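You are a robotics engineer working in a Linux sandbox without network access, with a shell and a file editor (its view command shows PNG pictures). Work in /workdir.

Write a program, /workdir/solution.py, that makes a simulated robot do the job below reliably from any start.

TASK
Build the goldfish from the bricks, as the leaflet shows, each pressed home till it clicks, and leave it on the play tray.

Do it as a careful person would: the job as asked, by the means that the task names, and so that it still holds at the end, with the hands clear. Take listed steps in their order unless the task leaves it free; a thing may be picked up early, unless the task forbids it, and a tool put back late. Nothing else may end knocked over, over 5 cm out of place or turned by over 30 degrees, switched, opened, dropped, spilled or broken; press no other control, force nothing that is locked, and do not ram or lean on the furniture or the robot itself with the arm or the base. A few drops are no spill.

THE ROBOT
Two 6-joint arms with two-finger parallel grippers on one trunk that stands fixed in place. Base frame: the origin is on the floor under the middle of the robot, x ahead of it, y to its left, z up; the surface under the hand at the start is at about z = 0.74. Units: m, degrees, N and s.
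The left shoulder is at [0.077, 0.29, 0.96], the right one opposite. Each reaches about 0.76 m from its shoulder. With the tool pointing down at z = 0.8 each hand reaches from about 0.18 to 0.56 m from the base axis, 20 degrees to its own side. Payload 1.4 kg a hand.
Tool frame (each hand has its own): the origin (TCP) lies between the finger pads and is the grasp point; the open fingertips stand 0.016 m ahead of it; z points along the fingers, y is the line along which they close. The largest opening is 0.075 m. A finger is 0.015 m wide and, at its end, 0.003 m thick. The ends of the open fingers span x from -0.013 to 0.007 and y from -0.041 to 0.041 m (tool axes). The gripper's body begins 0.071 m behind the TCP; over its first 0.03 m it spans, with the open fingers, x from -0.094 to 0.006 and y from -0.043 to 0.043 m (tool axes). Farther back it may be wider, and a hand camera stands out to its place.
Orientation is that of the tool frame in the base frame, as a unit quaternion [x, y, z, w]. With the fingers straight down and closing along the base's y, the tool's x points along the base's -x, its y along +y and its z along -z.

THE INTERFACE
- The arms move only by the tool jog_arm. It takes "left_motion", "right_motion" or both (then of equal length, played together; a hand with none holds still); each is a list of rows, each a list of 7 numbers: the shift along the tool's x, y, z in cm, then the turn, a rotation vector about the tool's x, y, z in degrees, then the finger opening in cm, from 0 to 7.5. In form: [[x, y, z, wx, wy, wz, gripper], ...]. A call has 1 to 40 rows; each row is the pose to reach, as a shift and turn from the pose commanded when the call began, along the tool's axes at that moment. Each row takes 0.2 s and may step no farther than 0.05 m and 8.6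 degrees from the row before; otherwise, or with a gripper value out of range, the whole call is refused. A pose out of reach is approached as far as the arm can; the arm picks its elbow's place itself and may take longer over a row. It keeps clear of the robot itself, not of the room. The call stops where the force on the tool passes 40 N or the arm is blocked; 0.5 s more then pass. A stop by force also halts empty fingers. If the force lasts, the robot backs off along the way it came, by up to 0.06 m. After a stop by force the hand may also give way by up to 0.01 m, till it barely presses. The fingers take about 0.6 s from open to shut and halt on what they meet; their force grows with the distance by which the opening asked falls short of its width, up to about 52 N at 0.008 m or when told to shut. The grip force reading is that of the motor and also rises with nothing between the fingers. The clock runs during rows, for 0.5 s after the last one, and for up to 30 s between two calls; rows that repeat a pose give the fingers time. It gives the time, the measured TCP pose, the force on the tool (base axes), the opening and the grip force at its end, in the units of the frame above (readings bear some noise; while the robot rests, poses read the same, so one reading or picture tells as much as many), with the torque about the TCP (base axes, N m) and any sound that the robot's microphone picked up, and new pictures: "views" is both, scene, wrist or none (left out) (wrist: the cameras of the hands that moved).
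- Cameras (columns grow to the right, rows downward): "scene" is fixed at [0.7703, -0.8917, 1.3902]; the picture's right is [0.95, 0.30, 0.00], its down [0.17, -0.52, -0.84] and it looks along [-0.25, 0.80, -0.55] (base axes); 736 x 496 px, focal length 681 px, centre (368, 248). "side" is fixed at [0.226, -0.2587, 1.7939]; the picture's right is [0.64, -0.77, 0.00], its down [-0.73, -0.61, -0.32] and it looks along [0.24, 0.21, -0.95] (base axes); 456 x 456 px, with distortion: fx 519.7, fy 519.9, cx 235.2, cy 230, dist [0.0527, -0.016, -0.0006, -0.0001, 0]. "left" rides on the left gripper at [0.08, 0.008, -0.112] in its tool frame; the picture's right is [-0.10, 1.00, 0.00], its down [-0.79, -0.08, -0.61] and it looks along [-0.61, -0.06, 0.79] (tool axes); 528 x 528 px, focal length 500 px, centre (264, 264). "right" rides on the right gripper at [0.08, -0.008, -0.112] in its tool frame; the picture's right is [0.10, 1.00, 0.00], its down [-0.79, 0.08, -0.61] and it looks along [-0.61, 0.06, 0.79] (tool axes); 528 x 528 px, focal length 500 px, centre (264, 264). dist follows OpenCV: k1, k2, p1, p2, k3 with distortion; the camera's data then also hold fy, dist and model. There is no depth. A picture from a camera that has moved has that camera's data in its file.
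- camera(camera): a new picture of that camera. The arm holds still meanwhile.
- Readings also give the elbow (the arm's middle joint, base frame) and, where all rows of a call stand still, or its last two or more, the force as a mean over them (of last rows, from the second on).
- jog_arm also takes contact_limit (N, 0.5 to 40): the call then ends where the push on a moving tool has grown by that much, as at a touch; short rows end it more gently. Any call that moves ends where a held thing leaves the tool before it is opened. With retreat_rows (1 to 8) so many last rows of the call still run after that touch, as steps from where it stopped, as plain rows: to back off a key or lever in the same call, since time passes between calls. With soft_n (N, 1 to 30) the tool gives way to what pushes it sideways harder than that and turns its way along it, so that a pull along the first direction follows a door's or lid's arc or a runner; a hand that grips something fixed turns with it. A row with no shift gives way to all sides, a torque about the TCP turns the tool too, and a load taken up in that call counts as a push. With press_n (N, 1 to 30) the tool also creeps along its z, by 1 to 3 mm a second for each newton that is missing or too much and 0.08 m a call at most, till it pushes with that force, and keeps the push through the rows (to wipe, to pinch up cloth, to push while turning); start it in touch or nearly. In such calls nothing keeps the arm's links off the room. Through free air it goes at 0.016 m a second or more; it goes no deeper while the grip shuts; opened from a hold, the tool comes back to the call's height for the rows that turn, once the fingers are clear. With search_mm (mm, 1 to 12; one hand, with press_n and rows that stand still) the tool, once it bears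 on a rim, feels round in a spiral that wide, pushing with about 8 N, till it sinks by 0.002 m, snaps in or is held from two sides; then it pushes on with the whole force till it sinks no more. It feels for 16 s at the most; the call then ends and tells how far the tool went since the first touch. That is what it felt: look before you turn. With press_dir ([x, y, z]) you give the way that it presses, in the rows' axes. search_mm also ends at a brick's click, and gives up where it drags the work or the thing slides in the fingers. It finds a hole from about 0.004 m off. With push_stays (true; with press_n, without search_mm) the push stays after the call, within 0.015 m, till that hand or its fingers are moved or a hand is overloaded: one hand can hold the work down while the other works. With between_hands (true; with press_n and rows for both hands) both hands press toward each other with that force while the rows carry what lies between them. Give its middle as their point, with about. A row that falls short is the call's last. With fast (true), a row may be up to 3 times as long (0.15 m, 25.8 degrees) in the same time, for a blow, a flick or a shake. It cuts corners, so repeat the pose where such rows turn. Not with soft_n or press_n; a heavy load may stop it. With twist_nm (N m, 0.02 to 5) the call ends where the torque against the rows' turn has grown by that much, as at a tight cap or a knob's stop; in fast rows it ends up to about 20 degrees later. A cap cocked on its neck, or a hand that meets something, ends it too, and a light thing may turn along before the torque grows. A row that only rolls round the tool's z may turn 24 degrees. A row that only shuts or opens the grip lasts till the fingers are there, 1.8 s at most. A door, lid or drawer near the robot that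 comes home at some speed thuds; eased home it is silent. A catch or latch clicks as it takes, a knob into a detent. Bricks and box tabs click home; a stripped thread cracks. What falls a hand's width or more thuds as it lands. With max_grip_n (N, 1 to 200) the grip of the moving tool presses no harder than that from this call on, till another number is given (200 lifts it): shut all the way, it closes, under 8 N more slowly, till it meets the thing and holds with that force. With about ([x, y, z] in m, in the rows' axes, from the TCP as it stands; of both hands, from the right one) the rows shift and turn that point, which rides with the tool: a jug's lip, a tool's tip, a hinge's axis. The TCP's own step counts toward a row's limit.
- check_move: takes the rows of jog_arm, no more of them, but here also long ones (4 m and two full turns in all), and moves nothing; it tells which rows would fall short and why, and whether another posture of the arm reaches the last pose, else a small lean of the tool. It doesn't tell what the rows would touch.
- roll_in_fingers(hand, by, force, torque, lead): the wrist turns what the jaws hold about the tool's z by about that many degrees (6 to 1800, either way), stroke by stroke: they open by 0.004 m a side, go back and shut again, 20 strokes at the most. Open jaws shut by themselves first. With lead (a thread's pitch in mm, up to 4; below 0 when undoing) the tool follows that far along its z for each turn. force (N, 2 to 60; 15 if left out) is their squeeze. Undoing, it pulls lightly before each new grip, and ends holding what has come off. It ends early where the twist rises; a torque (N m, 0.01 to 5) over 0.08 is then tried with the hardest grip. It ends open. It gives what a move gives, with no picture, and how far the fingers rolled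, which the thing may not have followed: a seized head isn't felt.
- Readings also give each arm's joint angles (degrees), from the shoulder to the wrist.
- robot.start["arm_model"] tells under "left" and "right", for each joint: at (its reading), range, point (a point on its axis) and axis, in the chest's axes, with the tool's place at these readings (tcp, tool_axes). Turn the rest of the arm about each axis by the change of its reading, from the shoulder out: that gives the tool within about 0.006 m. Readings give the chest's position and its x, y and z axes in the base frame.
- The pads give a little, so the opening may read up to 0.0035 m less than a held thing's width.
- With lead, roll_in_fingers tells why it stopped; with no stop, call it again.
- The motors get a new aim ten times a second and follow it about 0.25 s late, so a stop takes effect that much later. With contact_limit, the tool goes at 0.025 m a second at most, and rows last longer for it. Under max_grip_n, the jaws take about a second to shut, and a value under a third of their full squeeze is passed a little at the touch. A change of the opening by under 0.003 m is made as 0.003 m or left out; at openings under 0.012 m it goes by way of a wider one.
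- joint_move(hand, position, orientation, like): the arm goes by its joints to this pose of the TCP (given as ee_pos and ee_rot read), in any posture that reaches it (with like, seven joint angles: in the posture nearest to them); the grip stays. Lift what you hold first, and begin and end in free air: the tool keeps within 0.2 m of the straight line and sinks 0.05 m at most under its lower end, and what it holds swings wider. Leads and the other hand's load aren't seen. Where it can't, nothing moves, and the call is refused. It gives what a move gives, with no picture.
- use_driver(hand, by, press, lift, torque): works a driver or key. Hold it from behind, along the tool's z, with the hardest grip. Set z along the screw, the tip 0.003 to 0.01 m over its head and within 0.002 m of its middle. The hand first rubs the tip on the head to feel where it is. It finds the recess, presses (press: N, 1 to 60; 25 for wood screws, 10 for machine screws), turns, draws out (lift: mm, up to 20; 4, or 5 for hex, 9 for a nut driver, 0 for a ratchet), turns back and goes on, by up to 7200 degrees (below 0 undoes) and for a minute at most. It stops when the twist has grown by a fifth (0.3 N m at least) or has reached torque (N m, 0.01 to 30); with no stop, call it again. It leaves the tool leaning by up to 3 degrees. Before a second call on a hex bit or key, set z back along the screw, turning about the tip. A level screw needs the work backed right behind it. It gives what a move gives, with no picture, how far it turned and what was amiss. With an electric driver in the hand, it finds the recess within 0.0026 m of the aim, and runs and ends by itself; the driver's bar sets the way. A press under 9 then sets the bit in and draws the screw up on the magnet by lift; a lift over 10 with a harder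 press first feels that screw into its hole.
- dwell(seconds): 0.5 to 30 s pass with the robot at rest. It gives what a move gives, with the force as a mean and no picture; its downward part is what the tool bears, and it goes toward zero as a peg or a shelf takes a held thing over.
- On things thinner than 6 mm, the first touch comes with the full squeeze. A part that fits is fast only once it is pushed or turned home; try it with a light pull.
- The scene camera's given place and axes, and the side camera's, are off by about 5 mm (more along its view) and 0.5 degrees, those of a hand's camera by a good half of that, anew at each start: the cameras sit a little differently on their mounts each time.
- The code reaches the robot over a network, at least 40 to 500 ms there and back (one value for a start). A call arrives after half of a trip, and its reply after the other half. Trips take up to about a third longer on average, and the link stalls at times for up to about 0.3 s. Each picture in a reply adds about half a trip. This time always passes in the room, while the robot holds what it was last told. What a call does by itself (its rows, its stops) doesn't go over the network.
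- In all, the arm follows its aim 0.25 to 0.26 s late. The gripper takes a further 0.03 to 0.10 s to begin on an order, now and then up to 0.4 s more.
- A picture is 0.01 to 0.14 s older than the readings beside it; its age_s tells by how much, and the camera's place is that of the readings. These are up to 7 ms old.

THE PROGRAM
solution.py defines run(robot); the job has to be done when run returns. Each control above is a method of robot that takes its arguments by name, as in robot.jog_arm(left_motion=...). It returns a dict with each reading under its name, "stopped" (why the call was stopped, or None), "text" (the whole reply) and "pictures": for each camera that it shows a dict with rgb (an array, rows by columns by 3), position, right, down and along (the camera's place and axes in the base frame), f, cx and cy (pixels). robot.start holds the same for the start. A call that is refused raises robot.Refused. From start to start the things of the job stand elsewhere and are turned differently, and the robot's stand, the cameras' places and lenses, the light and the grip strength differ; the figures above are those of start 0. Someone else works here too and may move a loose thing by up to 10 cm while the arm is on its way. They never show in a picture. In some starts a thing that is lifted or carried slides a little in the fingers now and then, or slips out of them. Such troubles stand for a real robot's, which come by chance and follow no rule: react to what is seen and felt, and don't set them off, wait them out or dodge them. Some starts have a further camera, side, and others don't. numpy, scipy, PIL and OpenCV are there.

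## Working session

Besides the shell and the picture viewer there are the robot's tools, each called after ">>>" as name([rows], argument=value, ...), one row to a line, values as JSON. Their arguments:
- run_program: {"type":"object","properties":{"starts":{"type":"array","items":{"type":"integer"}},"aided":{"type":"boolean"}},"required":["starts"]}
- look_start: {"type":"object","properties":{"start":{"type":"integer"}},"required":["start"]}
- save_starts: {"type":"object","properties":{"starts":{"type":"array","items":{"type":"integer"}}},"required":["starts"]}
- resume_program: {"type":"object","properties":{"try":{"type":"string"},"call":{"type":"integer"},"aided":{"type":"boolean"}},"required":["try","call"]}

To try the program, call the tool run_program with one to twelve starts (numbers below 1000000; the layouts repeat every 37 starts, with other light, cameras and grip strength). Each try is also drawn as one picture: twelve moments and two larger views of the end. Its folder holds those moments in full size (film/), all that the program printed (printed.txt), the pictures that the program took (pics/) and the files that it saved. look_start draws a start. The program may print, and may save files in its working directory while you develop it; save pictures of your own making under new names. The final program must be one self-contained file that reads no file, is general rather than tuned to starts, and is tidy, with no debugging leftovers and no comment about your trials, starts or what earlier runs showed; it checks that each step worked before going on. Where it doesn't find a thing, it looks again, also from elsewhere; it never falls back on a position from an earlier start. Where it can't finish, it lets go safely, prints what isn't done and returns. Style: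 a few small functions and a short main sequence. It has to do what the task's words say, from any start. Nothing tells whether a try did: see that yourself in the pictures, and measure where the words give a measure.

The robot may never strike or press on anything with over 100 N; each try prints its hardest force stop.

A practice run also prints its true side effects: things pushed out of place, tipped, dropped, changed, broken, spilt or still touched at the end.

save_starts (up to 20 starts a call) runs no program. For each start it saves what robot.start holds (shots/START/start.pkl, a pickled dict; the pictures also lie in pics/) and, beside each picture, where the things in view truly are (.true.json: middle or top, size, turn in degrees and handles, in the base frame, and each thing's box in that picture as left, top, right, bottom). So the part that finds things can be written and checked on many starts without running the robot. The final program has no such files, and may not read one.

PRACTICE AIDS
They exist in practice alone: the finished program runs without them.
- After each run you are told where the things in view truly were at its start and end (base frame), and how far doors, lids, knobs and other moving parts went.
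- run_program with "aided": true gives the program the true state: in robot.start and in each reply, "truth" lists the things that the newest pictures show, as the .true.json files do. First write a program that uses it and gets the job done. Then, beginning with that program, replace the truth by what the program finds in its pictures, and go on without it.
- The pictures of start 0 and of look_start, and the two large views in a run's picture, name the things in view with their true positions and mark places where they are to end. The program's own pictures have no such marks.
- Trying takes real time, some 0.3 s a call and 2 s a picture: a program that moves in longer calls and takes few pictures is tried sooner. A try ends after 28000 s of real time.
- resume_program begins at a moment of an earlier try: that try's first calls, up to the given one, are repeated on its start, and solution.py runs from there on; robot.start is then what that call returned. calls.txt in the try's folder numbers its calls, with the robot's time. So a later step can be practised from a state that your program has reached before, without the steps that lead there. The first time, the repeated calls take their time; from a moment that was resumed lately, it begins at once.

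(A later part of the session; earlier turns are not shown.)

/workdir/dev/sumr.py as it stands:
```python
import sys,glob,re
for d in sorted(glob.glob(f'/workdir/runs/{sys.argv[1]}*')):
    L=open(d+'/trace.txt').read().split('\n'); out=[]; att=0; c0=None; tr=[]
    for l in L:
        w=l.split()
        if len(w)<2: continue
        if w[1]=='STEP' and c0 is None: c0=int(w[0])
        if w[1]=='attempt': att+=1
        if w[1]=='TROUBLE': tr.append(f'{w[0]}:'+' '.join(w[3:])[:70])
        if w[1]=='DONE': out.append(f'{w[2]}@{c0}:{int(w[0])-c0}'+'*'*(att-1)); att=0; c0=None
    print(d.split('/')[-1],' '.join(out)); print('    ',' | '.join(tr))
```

>>> run_program(starts=[486,487,494,497,501,505,512,517,522,523,527,531])

```text
start 486: the program ran to its end; ended at 1183 s after 448 calls; force stops 0; side effects: none; picture: runs/019_start486/film.png
truly, at the start (base frame, m): play tray top [0.525, 0.019, 0.744], turned 101.0 degrees; blue base plate middle [0.59, 0.033, 0.749], turned -78.0 degrees; light blue two-by-three brick middle [0.444, -0.018, 0.756], turned 100.0 degrees; green round brick middle [0.595, 0.173, 0.756], turned 102.0 degrees; white two-by-four building plate middle [0.61, -0.232, 0.749], turned 104.0 degrees; green round plate middle [0.534, 0.165, 0.749], turned -77.0 degrees; orange two-by-four brick middle [0.551, -0.244, 0.756], turned -78.0 degrees; orange two-by-three brick middle [0.461, 0.22, 0.756], turned -76.0 degrees; yellow two-by-four building plate middle [0.521, 0.244, 0.749], turned -79.0 degrees; orange two-by-three building plate middle [0.458, -0.094, 0.749], turned 100.0 degrees; orange two-by-four building plate middle [0.489, -0.253, 0.749], turned 102.0 degrees; orange two-by-two brick middle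 [0.582, 0.238, 0.756], turned 98.0 degrees; orange two-by-two sloped brick middle [0.476, 0.155, 0.756], turned 99.0 degrees; red two-by-two sloped brick middle [0.594, -0.157, 0.756], turned -82.0 degrees; white one-by-two brick middle [0.683, -0.238, 0.756], turned 98.0 degrees; black round brick middle [0.673, -0.182, 0.756], turned -77.0 degrees
truly, at the end (base frame, m): play tray top [0.525, 0.019, 0.744], turned 101.0 degrees; blue base plate middle [0.485, 0.039, 0.749], turned -108.0 degrees; light blue two-by-three brick middle [0.488, 0.046, 0.762], turned 72.0 degrees; green round brick middle [0.47, -0.007, 0.762], turned 72.0 degrees; white two-by-four building plate middle [0.485, 0.039, 0.775], turned -108.0 degrees; green round plate middle [0.47, -0.007, 0.775], turned -18.0 degrees; orange two-by-four brick middle [0.475, 0.008, 0.788], turned 72.0 degrees; orange two-by-three brick middle [0.493, 0.062, 0.788], turned 72.0 degrees; yellow two-by-four building plate middle [0.486, 0.039, 0.801], turned -18.0 degrees; orange two-by-three building plate middle [0.498, 0.077, 0.8], turned 72.0 degrees; orange two-by-four building plate middle [0.47, -0.007, 0.801], turned 72.0 degrees; orange two-by-two brick middle [0.486, 0.039, 0.813], turned -18.0 degrees; orange two-by-two sloped brick middle [0.476, 0.008, 0.813], turned -108.0 degrees; red two-by-two sloped brick middle [0.465, -0.022, 0.813], turned 72.0 degrees; white one-by-two brick middle [0.493, 0.062, 0.813], turned 162.0 degrees; black round brick middle [0.506, 0.074, 0.813], turned -129.0 degrees
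Setback: the white 2x4 plate can't be fetched from where it seems to lie
Setback: the white 1x2 brick isn't where it was
The goldfish is built.
real time 2236 in calls 2056 calls 449 pictures 344 clock 1182.8
BUILT 17

start 487: the program ran to its end; ended at 1169 s after 435 calls; force stops 0; side effects: none; picture: runs/019_start487/film.png
truly, at the start (base frame, m): play tray top [0.513, 0.015, 0.744], turned 84.0 degrees; blue base plate middle [0.58, 0.009, 0.749], turned -95.0 degrees; light blue two-by-three brick middle [0.426, 0.003, 0.756], turned 84.0 degrees; green round brick middle [0.625, 0.143, 0.756], turned 86.0 degrees; white two-by-four building plate middle [0.524, -0.25, 0.749], turned 87.0 degrees; green round plate middle [0.564, 0.152, 0.749], turned -94.0 degrees; orange two-by-four brick middle [0.464, -0.245, 0.756], turned -94.0 degrees; orange two-by-three brick middle [0.51, 0.226, 0.756], turned -93.0 degrees; yellow two-by-four building plate middle [0.573, 0.231, 0.749], turned -95.0 degrees; orange two-by-three building plate middle [0.418, -0.075, 0.749], turned 83.0 degrees; orange two-by-four building plate middle [0.402, -0.236, 0.749], turned 85.0 degrees; orange two-by-two brick middle [0.631, 0.209, 0.756], turned 82.0 degrees; orange two-by-two sloped brick middle [0.506, 0.159, 0.756], turned 83.0 degrees; red two-by-two sloped brick middle [0.53, -0.173, 0.756], turned -98.0 degrees; white one-by-two brick middle [0.592, -0.277, 0.756], turned 81.0 degrees; black round brick middle [0.598, -0.22, 0.756], turned -94.0 degrees
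truly, at the end (base frame, m): play tray top [0.514, 0.015, 0.744], turned 84.0 degrees; blue base plate middle [0.502, -0.022, 0.749], turned -94.0 degrees; light blue two-by-three brick middle [0.501, -0.03, 0.762], turned 86.0 degrees; green round brick middle [0.505, 0.026, 0.762], turned 86.0 degrees; white two-by-four building plate middle [0.502, -0.022, 0.775], turned 86.0 degrees; green round plate middle [0.505, 0.026, 0.775], turned -94.0 degrees; orange two-by-four brick middle [0.504, 0.01, 0.788], turned -94.0 degrees; orange two-by-three brick middle [0.5, -0.046, 0.788], turned -94.0 degrees; yellow two-by-four building plate middle [0.502, -0.022, 0.801], turned 176.0 degrees; orange two-by-three building plate middle [0.499, -0.062, 0.8], turned 86.0 degrees; orange two-by-four building plate middle [0.505, 0.026, 0.801], turned 86.0 degrees; orange two-by-two brick middle [0.502, -0.022, 0.813], turned 86.0 degrees; orange two-by-two sloped brick middle [0.504, 0.01, 0.813], turned 86.0 degrees; red two-by-two sloped brick middle [0.507, 0.042, 0.813], turned -94.0 degrees; white one-by-two brick middle [0.5, -0.046, 0.813], turned 176.0 degrees; black round brick middle [0.507, -0.063, 0.813], turned -66.0 degrees
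Setback: the green 2x2 round brick isn't where it was
The goldfish is built.
real time 2161 in calls 1999 calls 436 pictures 348 clock 1168.8
BUILT 17

start 494: the program ran to its end; ended at 1150 s after 474 calls; force stops 0; side effects: none; picture: runs/019_start494/film.png
truly, at the start (base frame, m): play tray top [0.547, -0.023, 0.744], turned -86.0 degrees; blue base plate middle [0.481, -0.029, 0.749], turned 95.0 degrees; light blue two-by-three brick middle [0.631, 0.004, 0.756], turned -87.0 degrees; green round brick middle [0.459, -0.168, 0.756], turned -85.0 degrees; white two-by-four building plate middle [0.492, 0.236, 0.749], turned -83.0 degrees; green round plate middle [0.521, -0.167, 0.749], turned 96.0 degrees; orange two-by-four brick middle [0.552, 0.241, 0.756], turned 95.0 degrees; orange two-by-three brick middle [0.587, -0.231, 0.756], turned 97.0 degrees; yellow two-by-four building plate middle [0.525, -0.247, 0.749], turned 94.0 degrees; orange two-by-three building plate middle [0.626, 0.081, 0.749], turned -87.0 degrees; orange two-by-four building plate middle [0.614, 0.243, 0.749], turned -85.0 degrees; orange two-by-two brick middle [0.465, -0.234, 0.756], turned -89.0 degrees; orange two-by-two sloped brick middle [0.58, -0.165, 0.756], turned -88.0 degrees; red two-by-two sloped brick middle [0.499, 0.159, 0.756], turned 91.0 degrees; white one-by-two brick middle [0.42, 0.25, 0.756], turned -89.0 degrees; black round brick middle [0.424, 0.193, 0.756], turned 96.0 degrees
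truly, at the end (base frame, m): play tray top [0.548, -0.023, 0.744], turned -86.0 degrees; blue base plate middle [0.472, -0.027, 0.749], turned 96.0 degrees; light blue two-by-three brick middle [0.471, -0.019, 0.762], turned -84.0 degrees; green round brick middle [0.477, -0.074, 0.762], turned -84.0 degrees; white two-by-four building plate middle [0.472, -0.026, 0.775], turned -84.0 degrees; green round plate middle [0.477, -0.074, 0.775], turned -174.0 degrees; orange two-by-four brick middle [0.475, -0.058, 0.788], turned 96.0 degrees; orange two-by-three brick middle [0.469, -0.003, 0.788], turned 96.0 degrees; yellow two-by-four building plate middle [0.472, -0.026, 0.801], turned -174.0 degrees; orange two-by-three building plate middle [0.468, 0.013, 0.8], turned 96.0 degrees; orange two-by-four building plate middle [0.477, -0.074, 0.801], turned 96.0 degrees; orange two-by-two brick middle [0.472, -0.026, 0.813], turned -84.0 degrees; orange two-by-two sloped brick middle [0.475, -0.058, 0.813], turned -84.0 degrees; red two-by-two sloped brick middle [0.478, -0.09, 0.813], turned 96.0 degrees; white one-by-two brick middle [0.469, -0.002, 0.813], turned -174.0 degrees; black round brick middle [0.46, 0.013, 0.813], turned 113.0 degrees
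Setback: the red 2x2 sloped brick isn't where it was
The goldfish is built.
real time 2295 in calls 2125 calls 475 pictures 373 clock 1149.9
BUILT 17

start 497: the program ran to its end; ended at 1099 s after 437 calls; force stops 0; side effects: none; picture: runs/019_start497/film.png
truly, at the start (base frame, m): play tray top [0.498, 0.066, 0.744], turned -82.0 degrees; blue base plate middle [0.432, 0.056, 0.749], turned 99.0 degrees; light blue two-by-three brick middle [0.58, 0.099, 0.756], turned -82.0 degrees; green round brick middle [0.421, -0.085, 0.756], turned -80.0 degrees; white two-by-four building plate middle [0.424, 0.321, 0.749], turned -79.0 degrees; green round plate middle [0.483, -0.079, 0.749], turned 100.0 degrees; orange two-by-four brick middle [0.484, 0.331, 0.756], turned 100.0 degrees; orange two-by-three brick middle [0.553, -0.138, 0.756], turned 101.0 degrees; yellow two-by-four building plate middle [0.492, -0.158, 0.749], turned 99.0 degrees; orange two-by-three building plate middle [0.57, 0.176, 0.749], turned -83.0 degrees; orange two-by-four building plate middle [0.546, 0.337, 0.749], turned -81.0 degrees; orange two-by-two brick middle [0.431, -0.15, 0.756], turned -84.0 degrees; orange two-by-two sloped brick middle [0.541, -0.072, 0.756], turned -83.0 degrees; red two-by-two sloped brick middle [0.437, 0.245, 0.756], turned 95.0 degrees; white one-by-two brick middle [0.352, 0.33, 0.756], turned -85.0 degrees; black round brick middle [0.36, 0.273, 0.756], turned 100.0 degrees
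truly, at the end (base frame, m): play tray top [0.499, 0.066, 0.744], turned -82.0 degrees; blue base plate middle [0.429, 0.052, 0.749], turned 97.0 degrees; light blue two-by-three brick middle [0.428, 0.06, 0.762], turned -83.0 degrees; green round brick middle [0.435, 0.005, 0.762], turned -83.0 degrees; white two-by-four building plate middle [0.429, 0.052, 0.775], turned -83.0 degrees; green round plate middle [0.435, 0.005, 0.775], turned -173.0 degrees; orange two-by-four brick middle [0.433, 0.02, 0.788], turned 97.0 degrees; orange two-by-three brick middle [0.426, 0.076, 0.788], turned 97.0 degrees; yellow two-by-four building plate middle [0.429, 0.052, 0.801], turned -173.0 degrees; orange two-by-three building plate middle [0.424, 0.092, 0.8], turned 97.0 degrees; orange two-by-four building plate middle [0.435, 0.005, 0.801], turned -83.0 degrees; orange two-by-two brick middle [0.429, 0.052, 0.813], turned -83.0 degrees; orange two-by-two sloped brick middle [0.425, 0.084, 0.832], turned 97.0 degrees; red two-by-two sloped brick middle [0.437, -0.011, 0.814], turned 97.0 degrees; white one-by-two brick middle [0.426, 0.076, 0.813], turned -173.0 degrees; black round brick middle [0.416, 0.091, 0.813], turned 24.0 degrees
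Setback: the orange 2x3 brick isn't where it was
Setback: the black 1x1 round brick isn't where it was
The goldfish is built.
real time 2092 in calls 1930 calls 438 pictures 351 clock 1098.7
BUILT 17

start 501: the program ran to its end; ended at 2032 s after 934 calls; force stops 1, the hardest at 40 N; side effects: none; picture: runs/019_start501/film.png
truly, at the start (base frame, m): play tray top [0.52, -0.093, 0.744], turned -110.0 degrees; blue base plate middle [0.457, -0.072, 0.749], turned 72.0 degrees; light blue two-by-three brick middle [0.608, -0.102, 0.756], turned -110.0 degrees; green round brick middle [0.381, -0.191, 0.756], turned -108.0 degrees; white two-by-four building plate middle [0.573, 0.167, 0.749], turned -106.0 degrees; green round plate middle [0.438, -0.214, 0.749], turned 72.0 degrees; orange two-by-four brick middle [0.63, 0.148, 0.756], turned 72.0 degrees; orange two-by-three brick middle [0.473, -0.299, 0.756], turned 73.0 degrees; yellow two-by-four building plate middle [0.41, -0.289, 0.749], turned 71.0 degrees; orange two-by-three building plate middle [0.634, -0.029, 0.749], turned -110.0 degrees; orange two-by-four building plate middle [0.688, 0.124, 0.749], turned -109.0 degrees; orange two-by-two brick middle [0.36, -0.253, 0.756], turned -112.0 degrees; orange two-by-two sloped brick middle [0.493, -0.235, 0.756], turned -111.0 degrees; red two-by-two sloped brick middle [0.549, 0.094, 0.756], turned 68.0 degrees; white one-by-two brick middle [0.513, 0.209, 0.756], turned -113.0 degrees; black round brick middle [0.494, 0.155, 0.756], turned 73.0 degrees
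truly, at the end (base frame, m): play tray top [0.52, -0.093, 0.744], turned -110.0 degrees; blue base plate middle [0.459, -0.051, 0.749], turned 72.0 degrees; light blue two-by-three brick middle [0.461, -0.044, 0.762], turned -108.0 degrees; green round brick middle [0.444, -0.097, 0.762], turned 162.0 degrees; white two-by-four building plate middle [0.459, -0.051, 0.775], turned 72.0 degrees; green round plate middle [0.444, -0.097, 0.775], turned 72.0 degrees; orange two-by-four brick middle [0.449, -0.082, 0.788], turned 72.0 degrees; orange two-by-three brick middle [0.466, -0.029, 0.788], turned 72.0 degrees; yellow two-by-four building plate middle [0.459, -0.051, 0.801], turned 162.0 degrees; orange two-by-three building plate middle [0.472, -0.013, 0.8], turned -109.0 degrees; orange two-by-four building plate middle [0.444, -0.097, 0.801], turned -108.0 degrees; orange two-by-two brick middle [0.459, -0.051, 0.813], turned -108.0 degrees; orange two-by-two sloped brick middle [0.449, -0.082, 0.813], turned -108.0 degrees; red two-by-two sloped brick middle [0.439, -0.112, 0.813], turned 71.0 degrees; white one-by-two brick middle [0.474, 0.075, 0.756], turned -1.0 degrees; black round brick middle [0.494, 0.155, 0.756], turned 73.0 degrees
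Setback: the white 1x2 brick didn't go onto its studs
Setback: the white 1x2 brick didn't go onto its studs
Setback: the white 1x2 brick didn't go onto its studs
Setback: the white 1x2 brick didn't go onto its studs
Setback: the white 1x2 brick didn't go onto its studs
Setback: the white 1x2 brick didn't go onto its studs
Not done; still to be fitted: white 1x2 brick, black 1x1 round brick, black 1x1 round brick, red 2x3 sloped brick, orange 2x2 sloped brick
real time 4016 in calls 3681 calls 935 pictures 840 clock 2031.8
BUILT 12

start 505: the program ran to its end; ended at 1449 s after 504 calls; force stops 0; side effects: none; picture: runs/019_start505/film.png
truly, at the start (base frame, m): play tray top [0.538, -0.104, 0.744], turned -78.0 degrees; blue base plate middle [0.472, -0.119, 0.749], turned 103.0 degrees; light blue two-by-three brick middle [0.617, -0.066, 0.756], turned -78.0 degrees; green round brick middle [0.471, -0.26, 0.756], turned -76.0 degrees; white two-by-four building plate middle [0.446, 0.145, 0.749], turned -75.0 degrees; green round plate middle [0.532, -0.25, 0.749], turned 104.0 degrees; orange two-by-four brick middle [0.504, 0.159, 0.756], turned 104.0 degrees; orange two-by-three brick middle [0.606, -0.304, 0.756], turned 105.0 degrees; yellow two-by-four building plate middle [0.547, -0.329, 0.749], turned 103.0 degrees; orange two-by-three building plate middle [0.601, 0.01, 0.749], turned -79.0 degrees; orange two-by-four building plate middle [0.566, 0.169, 0.749], turned -77.0 degrees; orange two-by-two brick middle [0.485, -0.325, 0.756], turned -80.0 degrees; orange two-by-two sloped brick middle [0.589, -0.239, 0.756], turned -79.0 degrees; red two-by-two sloped brick middle [0.464, 0.07, 0.756], turned 100.0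 degrees; white one-by-two brick middle [0.373, 0.149, 0.756], turned -81.0 degrees; black round brick middle [0.385, 0.093, 0.756], turned 104.0 degrees
truly, at the end (base frame, m): play tray top [0.538, -0.104, 0.744], turned -78.0 degrees; blue base plate middle [0.485, -0.119, 0.749], turned 103.0 degrees; light blue two-by-three brick middle [0.487, -0.127, 0.762], turned 103.0 degrees; green round brick middle [0.474, -0.072, 0.762], turned -77.0 degrees; white two-by-four building plate middle [0.485, -0.119, 0.775], turned 103.0 degrees; green round plate middle [0.474, -0.072, 0.775], turned 103.0 degrees; orange two-by-four brick middle [0.478, -0.088, 0.788], turned 103.0 degrees; orange two-by-three brick middle [0.491, -0.143, 0.788], turned -77.0 degrees; yellow two-by-four building plate middle [0.485, -0.119, 0.801], turned 13.0 degrees; orange two-by-three building plate middle [0.494, -0.158, 0.8], turned 103.0 degrees; orange two-by-four building plate middle [0.474, -0.073, 0.801], turned -77.0 degrees; orange two-by-two brick middle [0.485, -0.119, 0.813], turned -167.0 degrees; orange two-by-two sloped brick middle [0.492, -0.151, 0.832], turned -77.0 degrees; red two-by-two sloped brick middle [0.471, -0.057, 0.813], turned -77.0 degrees; white one-by-two brick middle [0.491, -0.143, 0.813], turned 13.0 degrees; black round brick middle [0.486, -0.16, 0.813], turned 151.0 degrees
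Setback: the black 1x1 round brick isn't where it was
All bricks are in place, but 1 of them weren't heard to click.
real time 2698 in calls 2538 calls 505 pictures 397 clock 1449.2
BUILT 17

start 512: the program ran to its end; ended at 1972 s after 735 calls; force stops 0; side effects: none; picture: runs/019_start512/film.png
truly, at the start (base frame, m): play tray top [0.519, 0.058, 0.744], turned 73.0 degrees; blue base plate middle [0.584, 0.04, 0.749], turned -106.0 degrees; light blue two-by-three brick middle [0.431, 0.063, 0.756], turned 72.0 degrees; green round brick middle [0.654, 0.162, 0.756], turned 74.0 degrees; white two-by-four building plate middle [0.479, -0.204, 0.749], turned 76.0 degrees; green round plate middle [0.595, 0.184, 0.749], turned -105.0 degrees; orange two-by-four brick middle [0.42, -0.187, 0.756], turned -106.0 degrees; orange two-by-three brick middle [0.557, 0.266, 0.756], turned -104.0 degrees; yellow two-by-four building plate middle [0.62, 0.259, 0.749], turned -107.0 degrees; orange two-by-three building plate middle [0.408, -0.011, 0.749], turned 72.0 degrees; orange two-by-four building plate middle [0.361, -0.166, 0.749], turned 74.0 degrees; orange two-by-two brick middle [0.672, 0.226, 0.756], turned 70.0 degrees; orange two-by-two sloped brick middle [0.54, 0.202, 0.756], turned 71.0 degrees; red two-by-two sloped brick middle [0.499, -0.129, 0.756], turned -110.0 degrees; white one-by-two brick middle [0.54, -0.243, 0.756], turned 70.0 degrees; black round brick middle [0.557, -0.188, 0.756], turned -105.0 degrees
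truly, at the end (base frame, m): play tray top [0.52, 0.058, 0.744], turned 73.0 degrees; blue base plate middle [0.519, 0.018, 0.749], turned -95.0 degrees; light blue two-by-three brick middle [0.518, 0.01, 0.762], turned 85.0 degrees; green round brick middle [0.523, 0.065, 0.762], turned 85.0 degrees; white two-by-four building plate middle [0.519, 0.018, 0.775], turned 85.0 degrees; green round plate middle [0.523, 0.065, 0.775], turned -95.0 degrees; orange two-by-four brick middle [0.522, 0.05, 0.788], turned -95.0 degrees; orange two-by-three brick middle [0.517, -0.006, 0.788], turned 85.0 degrees; yellow two-by-four building plate middle [0.519, 0.018, 0.801], turned -5.0 degrees; orange two-by-three building plate middle [0.515, -0.022, 0.801], turned 85.0 degrees; orange two-by-four building plate middle [0.523, 0.065, 0.801], turned -95.0 degrees; orange two-by-two brick middle [0.519, 0.018, 0.813], turned -5.0 degrees; orange two-by-two sloped brick middle [0.522, 0.05, 0.813], turned 85.0 degrees; red two-by-two sloped brick middle [0.524, 0.081, 0.813], turned -95.0 degrees; white one-by-two brick middle [0.517, -0.006, 0.813], turned 175.0 degrees; black round brick middle [0.507, -0.021, 0.813], turned -55.0 degrees
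Setback: the red 2x2 sloped brick didn't go onto its studs
Setback: the black 1x1 round brick didn't go onto its studs
The goldfish is built.
real time 3691 in calls 3449 calls 736 pictures 605 clock 1971.5
BUILT 17

start 517: the program ran to its end; ended at 1644 s after 621 calls; force stops 0; side effects: none; picture: runs/019_start517/film.png
truly, at the start (base frame, m): play tray top [0.555, -0.005, 0.744], turned -89.0 degrees; blue base plate middle [0.489, -0.008, 0.749], turned 92.0 degrees; light blue two-by-three brick middle [0.641, 0.018, 0.756], turned -89.0 degrees; green round brick middle [0.461, -0.146, 0.756], turned -87.0 degrees; white two-by-four building plate middle [0.512, 0.256, 0.749], turned -86.0 degrees; green round plate middle [0.523, -0.148, 0.749], turned 93.0 degrees; orange two-by-four brick middle [0.572, 0.259, 0.756], turned 93.0 degrees; orange two-by-three brick middle [0.585, -0.214, 0.756], turned 94.0 degrees; yellow two-by-four building plate middle [0.523, -0.227, 0.749], turned 92.0 degrees; orange two-by-three building plate middle [0.639, 0.095, 0.749], turned -90.0 degrees; orange two-by-four building plate middle [0.635, 0.258, 0.749], turned -88.0 degrees; orange two-by-two brick middle [0.463, -0.212, 0.756], turned -91.0 degrees; orange two-by-two sloped brick middle [0.581, -0.148, 0.756], turned -90.0 degrees; red two-by-two sloped brick middle [0.516, 0.179, 0.756], turned 89.0 degrees; white one-by-two brick middle [0.442, 0.274, 0.756], turned -92.0 degrees; black round brick middle [0.442, 0.217, 0.756], turned 94.0 degrees
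truly, at the end (base frame, m): play tray top [0.556, -0.005, 0.744], turned -89.0 degrees; blue base plate middle [0.477, -0.004, 0.749], turned 93.0 degrees; light blue two-by-three brick middle [0.477, 0.004, 0.762], turned -87.0 degrees; green round brick middle [0.48, -0.052, 0.762], turned 93.0 degrees; white two-by-four building plate middle [0.477, -0.004, 0.775], turned -87.0 degrees; green round plate middle [0.48, -0.052, 0.775], turned 3.0 degrees; orange two-by-four brick middle [0.479, -0.036, 0.788], turned 93.0 degrees; orange two-by-three brick middle [0.476, 0.02, 0.788], turned 93.0 degrees; yellow two-by-four building plate middle [0.477, -0.004, 0.801], turned -177.0 degrees; orange two-by-three building plate middle [0.475, 0.036, 0.8], turned -87.0 degrees; orange two-by-four building plate middle [0.48, -0.052, 0.8], turned -86.0 degrees; orange two-by-two brick middle [0.477, -0.004, 0.813], turned -87.0 degrees; orange two-by-two sloped brick middle [0.475, 0.028, 0.833], turned 94.0 degrees; red two-by-two sloped brick middle [0.481, -0.068, 0.813], turned 94.0 degrees; white one-by-two brick middle [0.476, 0.02, 0.813], turned -177.0 degrees; black round brick middle [0.483, 0.036, 0.813], turned 128.0 degrees
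Setback: the light blue 2x3 brick isn't where it was
Setback: the light blue 2x3 brick can't be fetched from where it seems to lie
Setback: the light blue 2x3 brick isn't where it was
Setback: the light blue 2x3 brick isn't where it was
Setback: the fingers didn't get round the brick
Setback: the orange 2x4 plate can't be fetched from where it seems to lie
Setback: the fingers didn't get round the brick
Setback: the fingers didn't get round the brick
Setback: the orange 2x3 plate can't be fetched from where it seems to lie
Setback: the orange 2x3 plate isn't where it was
Setback: the orange 2x2 sloped brick can't be fetched from where it seems to lie
Setback: the black 1x1 round brick isn't where it was
Setback: the red 2x3 sloped brick isn't where it was
Setback: the base plate isn't where it was
Setback: the red 2x3 sloped brick isn't where it was
Setback: the red 2x3 sloped brick isn't where it was
The goldfish is built.
real time 2890 in calls 2540 calls 622 pictures 485 clock 1643.5
BUILT 17

start 522: the program ran to its end; ended at 598 s after 175 calls; force stops 0; side effects: none; picture: runs/019_start522/film.png
truly, at the start (base frame, m): play tray top [0.516, -0.01, 0.744], turned -89.0 degrees; blue base plate middle [0.449, -0.012, 0.749], turned 92.0 degrees; light blue two-by-three brick middle [0.602, 0.012, 0.756], turned -90.0 degrees; green round brick middle [0.42, -0.15, 0.756], turned -88.0 degrees; white two-by-four building plate middle [0.476, 0.252, 0.749], turned -86.0 degrees; green round plate middle [0.482, -0.153, 0.749], turned 92.0 degrees; orange two-by-four brick middle [0.536, 0.254, 0.756], turned 92.0 degrees; orange two-by-three brick middle [0.543, -0.22, 0.756], turned 94.0 degrees; yellow two-by-four building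 plate middle [0.481, -0.232, 0.749], turned 91.0 degrees; orange two-by-three building plate middle [0.601, 0.089, 0.749], turned -90.0 degrees; orange two-by-four building plate middle [0.599, 0.251, 0.749], turned -89.0 degrees; orange two-by-two brick middle [0.421, -0.216, 0.756], turned -92.0 degrees; orange two-by-two sloped brick middle [0.54, -0.153, 0.756], turned -91.0 degrees; red two-by-two sloped brick middle [0.479, 0.175, 0.756], turned 88.0 degrees; white one-by-two brick middle [0.406, 0.27, 0.756], turned -92.0 degrees; black round brick middle [0.406, 0.213, 0.756], turned 93.0 degrees
truly, at the end (base frame, m): play tray top [0.612, 0.017, 0.744], turned -78.0 degrees; blue base plate middle [0.393, -0.243, 0.745], turned -148.0 degrees; light blue two-by-three brick middle [0.386, -0.247, 0.759], turned 32.0 degrees; green round brick middle [0.442, -0.039, 0.756], turned -108.0 degrees; white two-by-four building plate middle [0.446, -0.1, 0.745], turned 60.0 degrees; green round plate middle [0.429, -0.035, 0.756], turned -108.0 degrees; orange two-by-four brick middle [0.58, 0.28, 0.756], turned 103.0 degrees; orange two-by-three brick middle [0.68, -0.183, 0.756], turned 105.0 degrees; yellow two-by-four building plate middle [0.621, -0.208, 0.749], turned 102.0 degrees; orange two-by-three building plate middle [0.676, 0.131, 0.749], turned -79.0 degrees; orange two-by-four building plate middle [0.641, 0.29, 0.749], turned -77.0 degrees; orange two-by-two brick middle [0.56, -0.204, 0.756], turned -81.0 degrees; orange two-by-two sloped brick middle [0.664, -0.118, 0.756], turned -79.0 degrees; red two-by-two sloped brick middle [0.539, 0.191, 0.756], turned 99.0 degrees; white one-by-two brick middle [0.448, 0.27, 0.756], turned -81.0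 degrees; black round brick middle [0.46, 0.214, 0.756], turned 104.0 degrees
Setback: the fingers didn't get round the brick
Setback: the white 2x4 plate hasn't stayed on its studs
Setback: the white 2x4 plate isn't where it was
Setback: the right arm didn't get where it was sent
Setback: the white 2x4 plate isn't where it was
Setback: the right arm didn't get where it was sent
Setback: the white 2x4 plate isn't where it was
Not done; still to be fitted: white 2x4 plate, orange 2x4 brick, orange 2x3 brick, yellow 2x4 plate, orange 2x4 plate, orange 2x3 plate, orange 2x2 sloped brick, orange 2x2 brick, red 2x2 sloped brick, white 1x2 brick, black 1x1 round brick, black 1x1 round brick, red 2x3 sloped brick, orange 2x2 sloped brick
real time 1220 in calls 941 calls 176 pictures 142 clock 598.4
BUILT 3

start 523: the program ran to its end; ended at 1162 s after 413 calls; force stops 0; side effects: none; picture: runs/019_start523/film.png
truly, at the start (base frame, m): play tray top [0.525, 0.019, 0.744], turned 101.0 degrees; blue base plate middle [0.59, 0.032, 0.749], turned -78.0 degrees; light blue two-by-three brick middle [0.444, -0.018, 0.756], turned 100.0 degrees; green round brick middle [0.595, 0.173, 0.756], turned 102.0 degrees; white two-by-four building plate middle [0.61, -0.232, 0.749], turned 104.0 degrees; green round plate middle [0.534, 0.165, 0.749], turned -77.0 degrees; orange two-by-four brick middle [0.551, -0.245, 0.756], turned -78.0 degrees; orange two-by-three brick middle [0.461, 0.22, 0.756], turned -76.0 degrees; yellow two-by-four building plate middle [0.521, 0.243, 0.749], turned -79.0 degrees; orange two-by-three building plate middle [0.458, -0.094, 0.749], turned 100.0 degrees; orange two-by-four building plate middle [0.489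, -0.253, 0.749], turned 101.0 degrees; orange two-by-two brick middle [0.582, 0.238, 0.756], turned 98.0 degrees; orange two-by-two sloped brick middle [0.476, 0.155, 0.756], turned 99.0 degrees; red two-by-two sloped brick middle [0.594, -0.157, 0.756], turned -82.0 degrees; white one-by-two brick middle [0.683, -0.238, 0.756], turned 98.0 degrees; black round brick middle [0.673, -0.182, 0.756], turned -77.0 degrees
truly, at the end (base frame, m): play tray top [0.525, 0.019, 0.744], turned 101.0 degrees; blue base plate middle [0.467, -0.006, 0.749], turned -77.0 degrees; light blue two-by-three brick middle [0.466, 0.002, 0.762], turned 103.0 degrees; green round brick middle [0.478, -0.052, 0.762], turned 103.0 degrees; white two-by-four building plate middle [0.467, -0.006, 0.775], turned 103.0 degrees; green round plate middle [0.478, -0.052, 0.775], turned -77.0 degrees; orange two-by-four brick middle [0.475, -0.037, 0.788], turned -77.0 degrees; orange two-by-three brick middle [0.462, 0.018, 0.788], turned -77.0 degrees; yellow two-by-four building plate middle [0.467, -0.006, 0.8], turned -167.0 degrees; orange two-by-three building plate middle [0.458, 0.033, 0.8], turned 103.0 degrees; orange two-by-four building plate middle [0.478, -0.052, 0.801], turned 103.0 degrees; orange two-by-two brick middle [0.467, -0.006, 0.813], turned 13.0 degrees; orange two-by-two sloped brick middle [0.475, -0.037, 0.813], turned -77.0 degrees; red two-by-two sloped brick middle [0.482, -0.068, 0.813], turned 103.0 degrees; white one-by-two brick middle [0.462, 0.018, 0.813], turned -167.0 degrees; black round brick middle [0.451, 0.031, 0.813], turned -27.0 degrees
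The goldfish is built.
real time 2074 in calls 1920 calls 414 pictures 314 clock 1162.1
BUILT 17

start 527: the program ran to its end; ended at 1615 s after 654 calls; force stops 0; side effects: none; picture: runs/019_start527/film.png
truly, at the start (base frame, m): play tray top [0.534, 0.034, 0.744], turned -97.0 degrees; blue base plate middle [0.467, 0.041, 0.749], turned 84.0 degrees; light blue two-by-three brick middle [0.622, 0.045, 0.756], turned -97.0 degrees; green round brick middle [0.42, -0.092, 0.756], turned -95.0 degrees; white two-by-four building plate middle [0.528, 0.299, 0.749], turned -94.0 degrees; green round plate middle [0.481, -0.102, 0.749], turned 85.0 degrees; orange two-by-four brick middle [0.588, 0.293, 0.756], turned 85.0 degrees; orange two-by-three brick middle [0.534, -0.177, 0.756], turned 86.0 degrees; yellow two-by-four building plate middle [0.47, -0.181, 0.749], turned 84.0 degrees; orange two-by-three building plate middle [0.631, 0.122, 0.749], turned -98.0 degrees; orange two-by-four building plate middle [0.65, 0.283, 0.749], turned -96.0 degrees; orange two-by-two brick middle [0.413, -0.158, 0.756], turned -99.0 degrees; orange two-by-two sloped brick middle [0.539, -0.111, 0.756], turned -98.0 degrees; red two-by-two sloped brick middle [0.521, 0.222, 0.756], turned 81.0 degrees; white one-by-two brick middle [0.461, 0.327, 0.756], turned -100.0 degrees; black round brick middle [0.453, 0.27, 0.756], turned 85.0 degrees
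truly, at the end (base frame, m): play tray top [0.534, 0.035, 0.744], turned -97.0 degrees; blue base plate middle [0.467, 0.034, 0.749], turned 82.0 degrees; light blue two-by-three brick middle [0.468, 0.041, 0.762], turned 82.0 degrees; green round brick middle [0.46, -0.014, 0.762], turned 172.0 degrees; white two-by-four building plate middle [0.467, 0.034, 0.775], turned -98.0 degrees; green round plate middle [0.46, -0.014, 0.775], turned -8.0 degrees; orange two-by-four brick middle [0.463, 0.002, 0.788], turned 82.0 degrees; orange two-by-three brick middle [0.471, 0.057, 0.788], turned 82.0 degrees; yellow two-by-four building plate middle [0.467, 0.034, 0.801], turned 172.0 degrees; orange two-by-three building plate middle [0.473, 0.073, 0.8], turned 82.0 degrees; orange two-by-four building plate middle [0.46, -0.014, 0.801], turned -98.0 degrees; orange two-by-two brick middle [0.467, 0.034, 0.813], turned -98.0 degrees; orange two-by-two sloped brick middle [0.463, 0.002, 0.813], turned -98.0 degrees; red two-by-two sloped brick middle [0.458, -0.03, 0.813], turned 82.0 degrees; white one-by-two brick middle [0.471, 0.057, 0.813], turned 172.0 degrees; black round brick middle [0.481, 0.072, 0.813], turned 166.0 degrees
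Setback: the black 1x1 round brick didn't go onto its studs
All bricks are in place, but 6 of them weren't heard to click.
real time 3180 in calls 2965 calls 655 pictures 550 clock 1615.3
BUILT 17

start 531: the program ran to its end; ended at 1078 s after 394 calls; force stops 0; side effects: none; picture: runs/019_start531/film.png
truly, at the start (base frame, m): play tray top [0.547, -0.023, 0.744], turned -86.0 degrees; blue base plate middle [0.481, -0.029, 0.749], turned 95.0 degrees; light blue two-by-three brick middle [0.631, 0.004, 0.756], turned -87.0 degrees; green round brick middle [0.459, -0.168, 0.756], turned -85.0 degrees; white two-by-four building plate middle [0.492, 0.236, 0.749], turned -83.0 degrees; green round plate middle [0.521, -0.167, 0.749], turned 96.0 degrees; orange two-by-four brick middle [0.552, 0.241, 0.756], turned 95.0 degrees; orange two-by-three brick middle [0.587, -0.231, 0.756], turned 97.0 degrees; yellow two-by-four building plate middle [0.525, -0.247, 0.749], turned 94.0 degrees; orange two-by-three building plate middle [0.626, 0.081, 0.749], turned -87.0 degrees; orange two-by-four building plate middle [0.614, 0.243, 0.749], turned -85.0 degrees; orange two-by-two brick middle [0.465, -0.234, 0.756], turned -89.0 degrees; orange two-by-two sloped brick middle [0.58, -0.165, 0.756], turned -88.0 degrees; red two-by-two sloped brick middle [0.499, 0.159, 0.756], turned 91.0 degrees; white one-by-two brick middle [0.42, 0.25, 0.756], turned -89.0 degrees; black round brick middle [0.424, 0.193, 0.756], turned 96.0 degrees
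truly, at the end (base frame, m): play tray top [0.532, -0.021, 0.744], turned -88.0 degrees; blue base plate middle [0.472, 0.013, 0.749], turned 67.0 degrees; light blue two-by-three brick middle [0.475, 0.021, 0.762], turned -113.0 degrees; green round brick middle [0.453, -0.031, 0.762], turned -113.0 degrees; white two-by-four building plate middle [0.472, 0.013, 0.775], turned 67.0 degrees; green round plate middle [0.453, -0.031, 0.775], turned 156.0 degrees; orange two-by-four brick middle [0.459, -0.016, 0.788], turned 67.0 degrees; orange two-by-three brick middle [0.481, 0.035, 0.788], turned 67.0 degrees; yellow two-by-four building plate middle [0.472, 0.013, 0.801], turned 156.0 degrees; orange two-by-three building plate middle [0.488, 0.05, 0.8], turned 66.0 degrees; orange two-by-four building plate middle [0.453, -0.031, 0.801], turned -113.0 degrees; orange two-by-two brick middle [0.472, 0.013, 0.813], turned -114.0 degrees; orange two-by-two sloped brick middle [0.459, -0.016, 0.813], turned -114.0 degrees; red two-by-two sloped brick middle [0.446, -0.045, 0.813], turned 66.0 degrees; white one-by-two brick middle [0.481, 0.036, 0.813], turned -24.0 degrees; black round brick middle [0.495, 0.047, 0.813], turned 99.0 degrees
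Setback: the green 2x2 round brick isn't where it was
Setback: the green 2x2 round plate isn't where it was
Setback: the orange 2x3 brick isn't where it was
Setback: the orange 2x4 plate isn't where it was
Setback: the orange 2x3 plate can't be fetched from where it seems to lie
The goldfish is built.
real time 1862 in calls 1671 calls 395 pictures 305 clock 1077.7
BUILT 17
```

```bash
cd /workdir && ls runs | tail -20 && wc -l src/*.py && python dev/sumr.py 019
```

```text
018_start457
018_start462
018_start464
018_start465
018_start468
018_start475
018_start479
018_start480
019_start486
019_start487
019_start494
019_start497
019_start501
019_start505
019_start512
019_start517
019_start522
019_start523
019_start527
019_start531
  203 src/a_geom.py
  215 src/b2_find.py
  174 src/b_vision.py
  227 src/c_arm.py
  278 src/d_plan.py
   65 src/e_scene.py
  191 src/f_job.py
  187 src/g_handle.py
  237 src/h_seat.py
  108 src/z_main.py
 1885 total
019_start486 1@20:16 2@36:20 3@56:15 4@71:54 5@125:19 6@144:14 7@158:21 8@179:16 9@195:15 10@210:37 11@247:18 12@265:34 13@299:42* 14@341:26 15@367:37 16@404:19 17@423:24
     71:fetch the white 2x4 plate can't be fetched from where it seems to lie | 89:see_brick the white 1x2 brick isn't where it was
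019_start487 1@23:21 2@44:21 3@65:15 4@80:22 5@102:18 6@120:34 7@154:30 8@184:29** 9@213:16 10@229:28* 11@257:23 12@280:56* 13@336:18 14@354:25 15@379:23 16@402:15 17@417:17
     24:see_brick the green 2x2 round brick isn't where it was
019_start494 1@13:16 2@29:28 3@57:13 4@70:25* 5@95:18 6@113:23 7@136:15 8@151:24 9@175:22 10@197:36 11@233:21 12@254:50 13@304:16 14@320:24* 15@344:22 16@366:66 17@432:41*
     256:see_brick the red 2x2 sloped brick isn't where it was
019_start497 1@13:14 2@27:34 3@61:18 4@79:20 5@99:18 6@117:34 7@151:21 8@172:21 9@193:21 10@214:22 11@236:21 12@257:21 13@278:24 14@302:36* 15@338:26 16@364:17 17@381:55**
     119:see_brick the orange 2x3 brick isn't where it was | 303:see_brick the black 1x1 round brick isn't where it was
019_start501 1@11:13 2@24:25 3@49:13 4@62:19 5@81:31* 6@112:20 7@132:16 8@148:27 9@175:28 10@203:24 11@227:21 12@248:30
     200:play the right arm was stopped: stopped in row 5 (right hand): the for | 376:add_brick the white 1x2 brick didn't go onto its studs | 497:add_brick the white 1x2 brick didn't go onto its studs | 599:add_brick the white 1x2 brick didn't go onto its studs | 716:add_brick the white 1x2 brick didn't go onto its studs | 821:add_brick the white 1x2 brick didn't go onto its studs | 927:add_brick the white 1x2 brick didn't go onto its studs
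019_start505 1@10:15 2@25:43** 3@68:17 4@85:36* 5@121:18 6@139:25 7@164:19 8@183:21* 9@204:27 10@231:26 11@257:17 12@274:30* 13@304:21* 14@325:22 15@347:22 16@369:69 17@438:65
     326:see_brick the black 1x1 round brick isn't where it was
019_start512 1@20:29 2@49:18 3@67:17 4@84:28** 5@112:15 6@127:28 7@155:31 8@186:34 9@220:21 10@241:23 11@264:26 12@290:157************* 13@447:17 14@464:173************ 15@637:25 16@662:28 17@690:44
     369:add_brick the red 2x2 sloped brick didn't go onto its studs | 573:add_brick the black 1x1 round brick didn't go onto its studs
019_start517 1@14:18 2@32:48 3@80:16 4@96:19 5@115:17 6@132:46** 7@178:16 8@194:72 9@266:34 10@300:42 11@342:17 12@359:64** 13@423:19 14@442:22 15@464:35 16@499:79* 17@578:42**
     33:see_brick the light blue 2x3 brick isn't where it was | 37:fetch the light blue 2x3 brick can't be fetched from where it seems to | 45:see_brick the light blue 2x3 brick isn't where it was | 50:see_brick the light blue 2x3 brick isn't where it was | 202:straddle the fingers didn't get round the brick | 207:fetch the orange 2x4 plate can't be fetched from where it seems to lie | 227:straddle the fingers didn't get round the brick | 241:straddle the fingers didn't get round the brick | 266:fetch the orange 2x3 plate can't be fetched from where it seems to lie | 272:see_brick the orange 2x3 plate isn't where it was | 300:fetch the orange 2x2 sloped brick can't be fetched from where it seems | 465:see_brick the black 1x1 round brick isn't where it was | 509:see_brick the red 2x3 sloped brick isn't where it was | 528:see_model the base plate isn't where it was | 535:see_brick the red 2x3 sloped brick isn't where it was | 541:see_brick the red 2x3 sloped brick isn't where it was
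019_start522 1@12:14 2@26:40 3@66:15
     33:straddle the fingers didn't get round the brick | 107:look the base plate has moved | 110:check_latest the white 2x4 plate hasn't stayed on its studs | 118:see_brick the white 2x4 plate isn't where it was | 130:travel the right arm didn't get where it was sent | 147:see_brick the white 2x4 plate isn't where it was | 158:travel the right arm didn't get where it was sent | 174:see_brick the white 2x4 plate isn't where it was
019_start523 1@26:22 2@48:17 3@65:14 4@79:29 5@108:17 6@125:17 7@142:18 8@160:26 9@186:18 10@204:25 11@229:17 12@246:40* 13@286:29 14@315:27 15@342:36 16@378:15 17@393:19
     
019_start527 1@19:15 2@34:30 3@64:15 4@79:25** 5@104:38 6@142:16 7@158:17 8@175:39* 9@214:28 10@242:27 11@269:19* 12@288:23 13@311:53 14@364:138**************** 15@502:67* 16@569:28 17@597:56
     446:add_brick the black 1x1 round brick didn't go onto its studs
019_start531 1@25:17 2@42:28 3@70:20 4@90:20 5@110:20 6@130:26 7@156:18 8@174:22 9@196:34 10@230:13 11@243:16 12@259:22* 13@281:15 14@296:21 15@317:22 16@339:35 17@374:19
     26:see_brick the green 2x2 round brick isn't where it was | 72:see_brick the green 2x2 round plate isn't where it was | 133:see_brick the orange 2x3 brick isn't where it was | 176:see_brick the orange 2x4 plate isn't where it was | 196:fetch the orange 2x3 plate can't be fetched from where it seems to lie
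```

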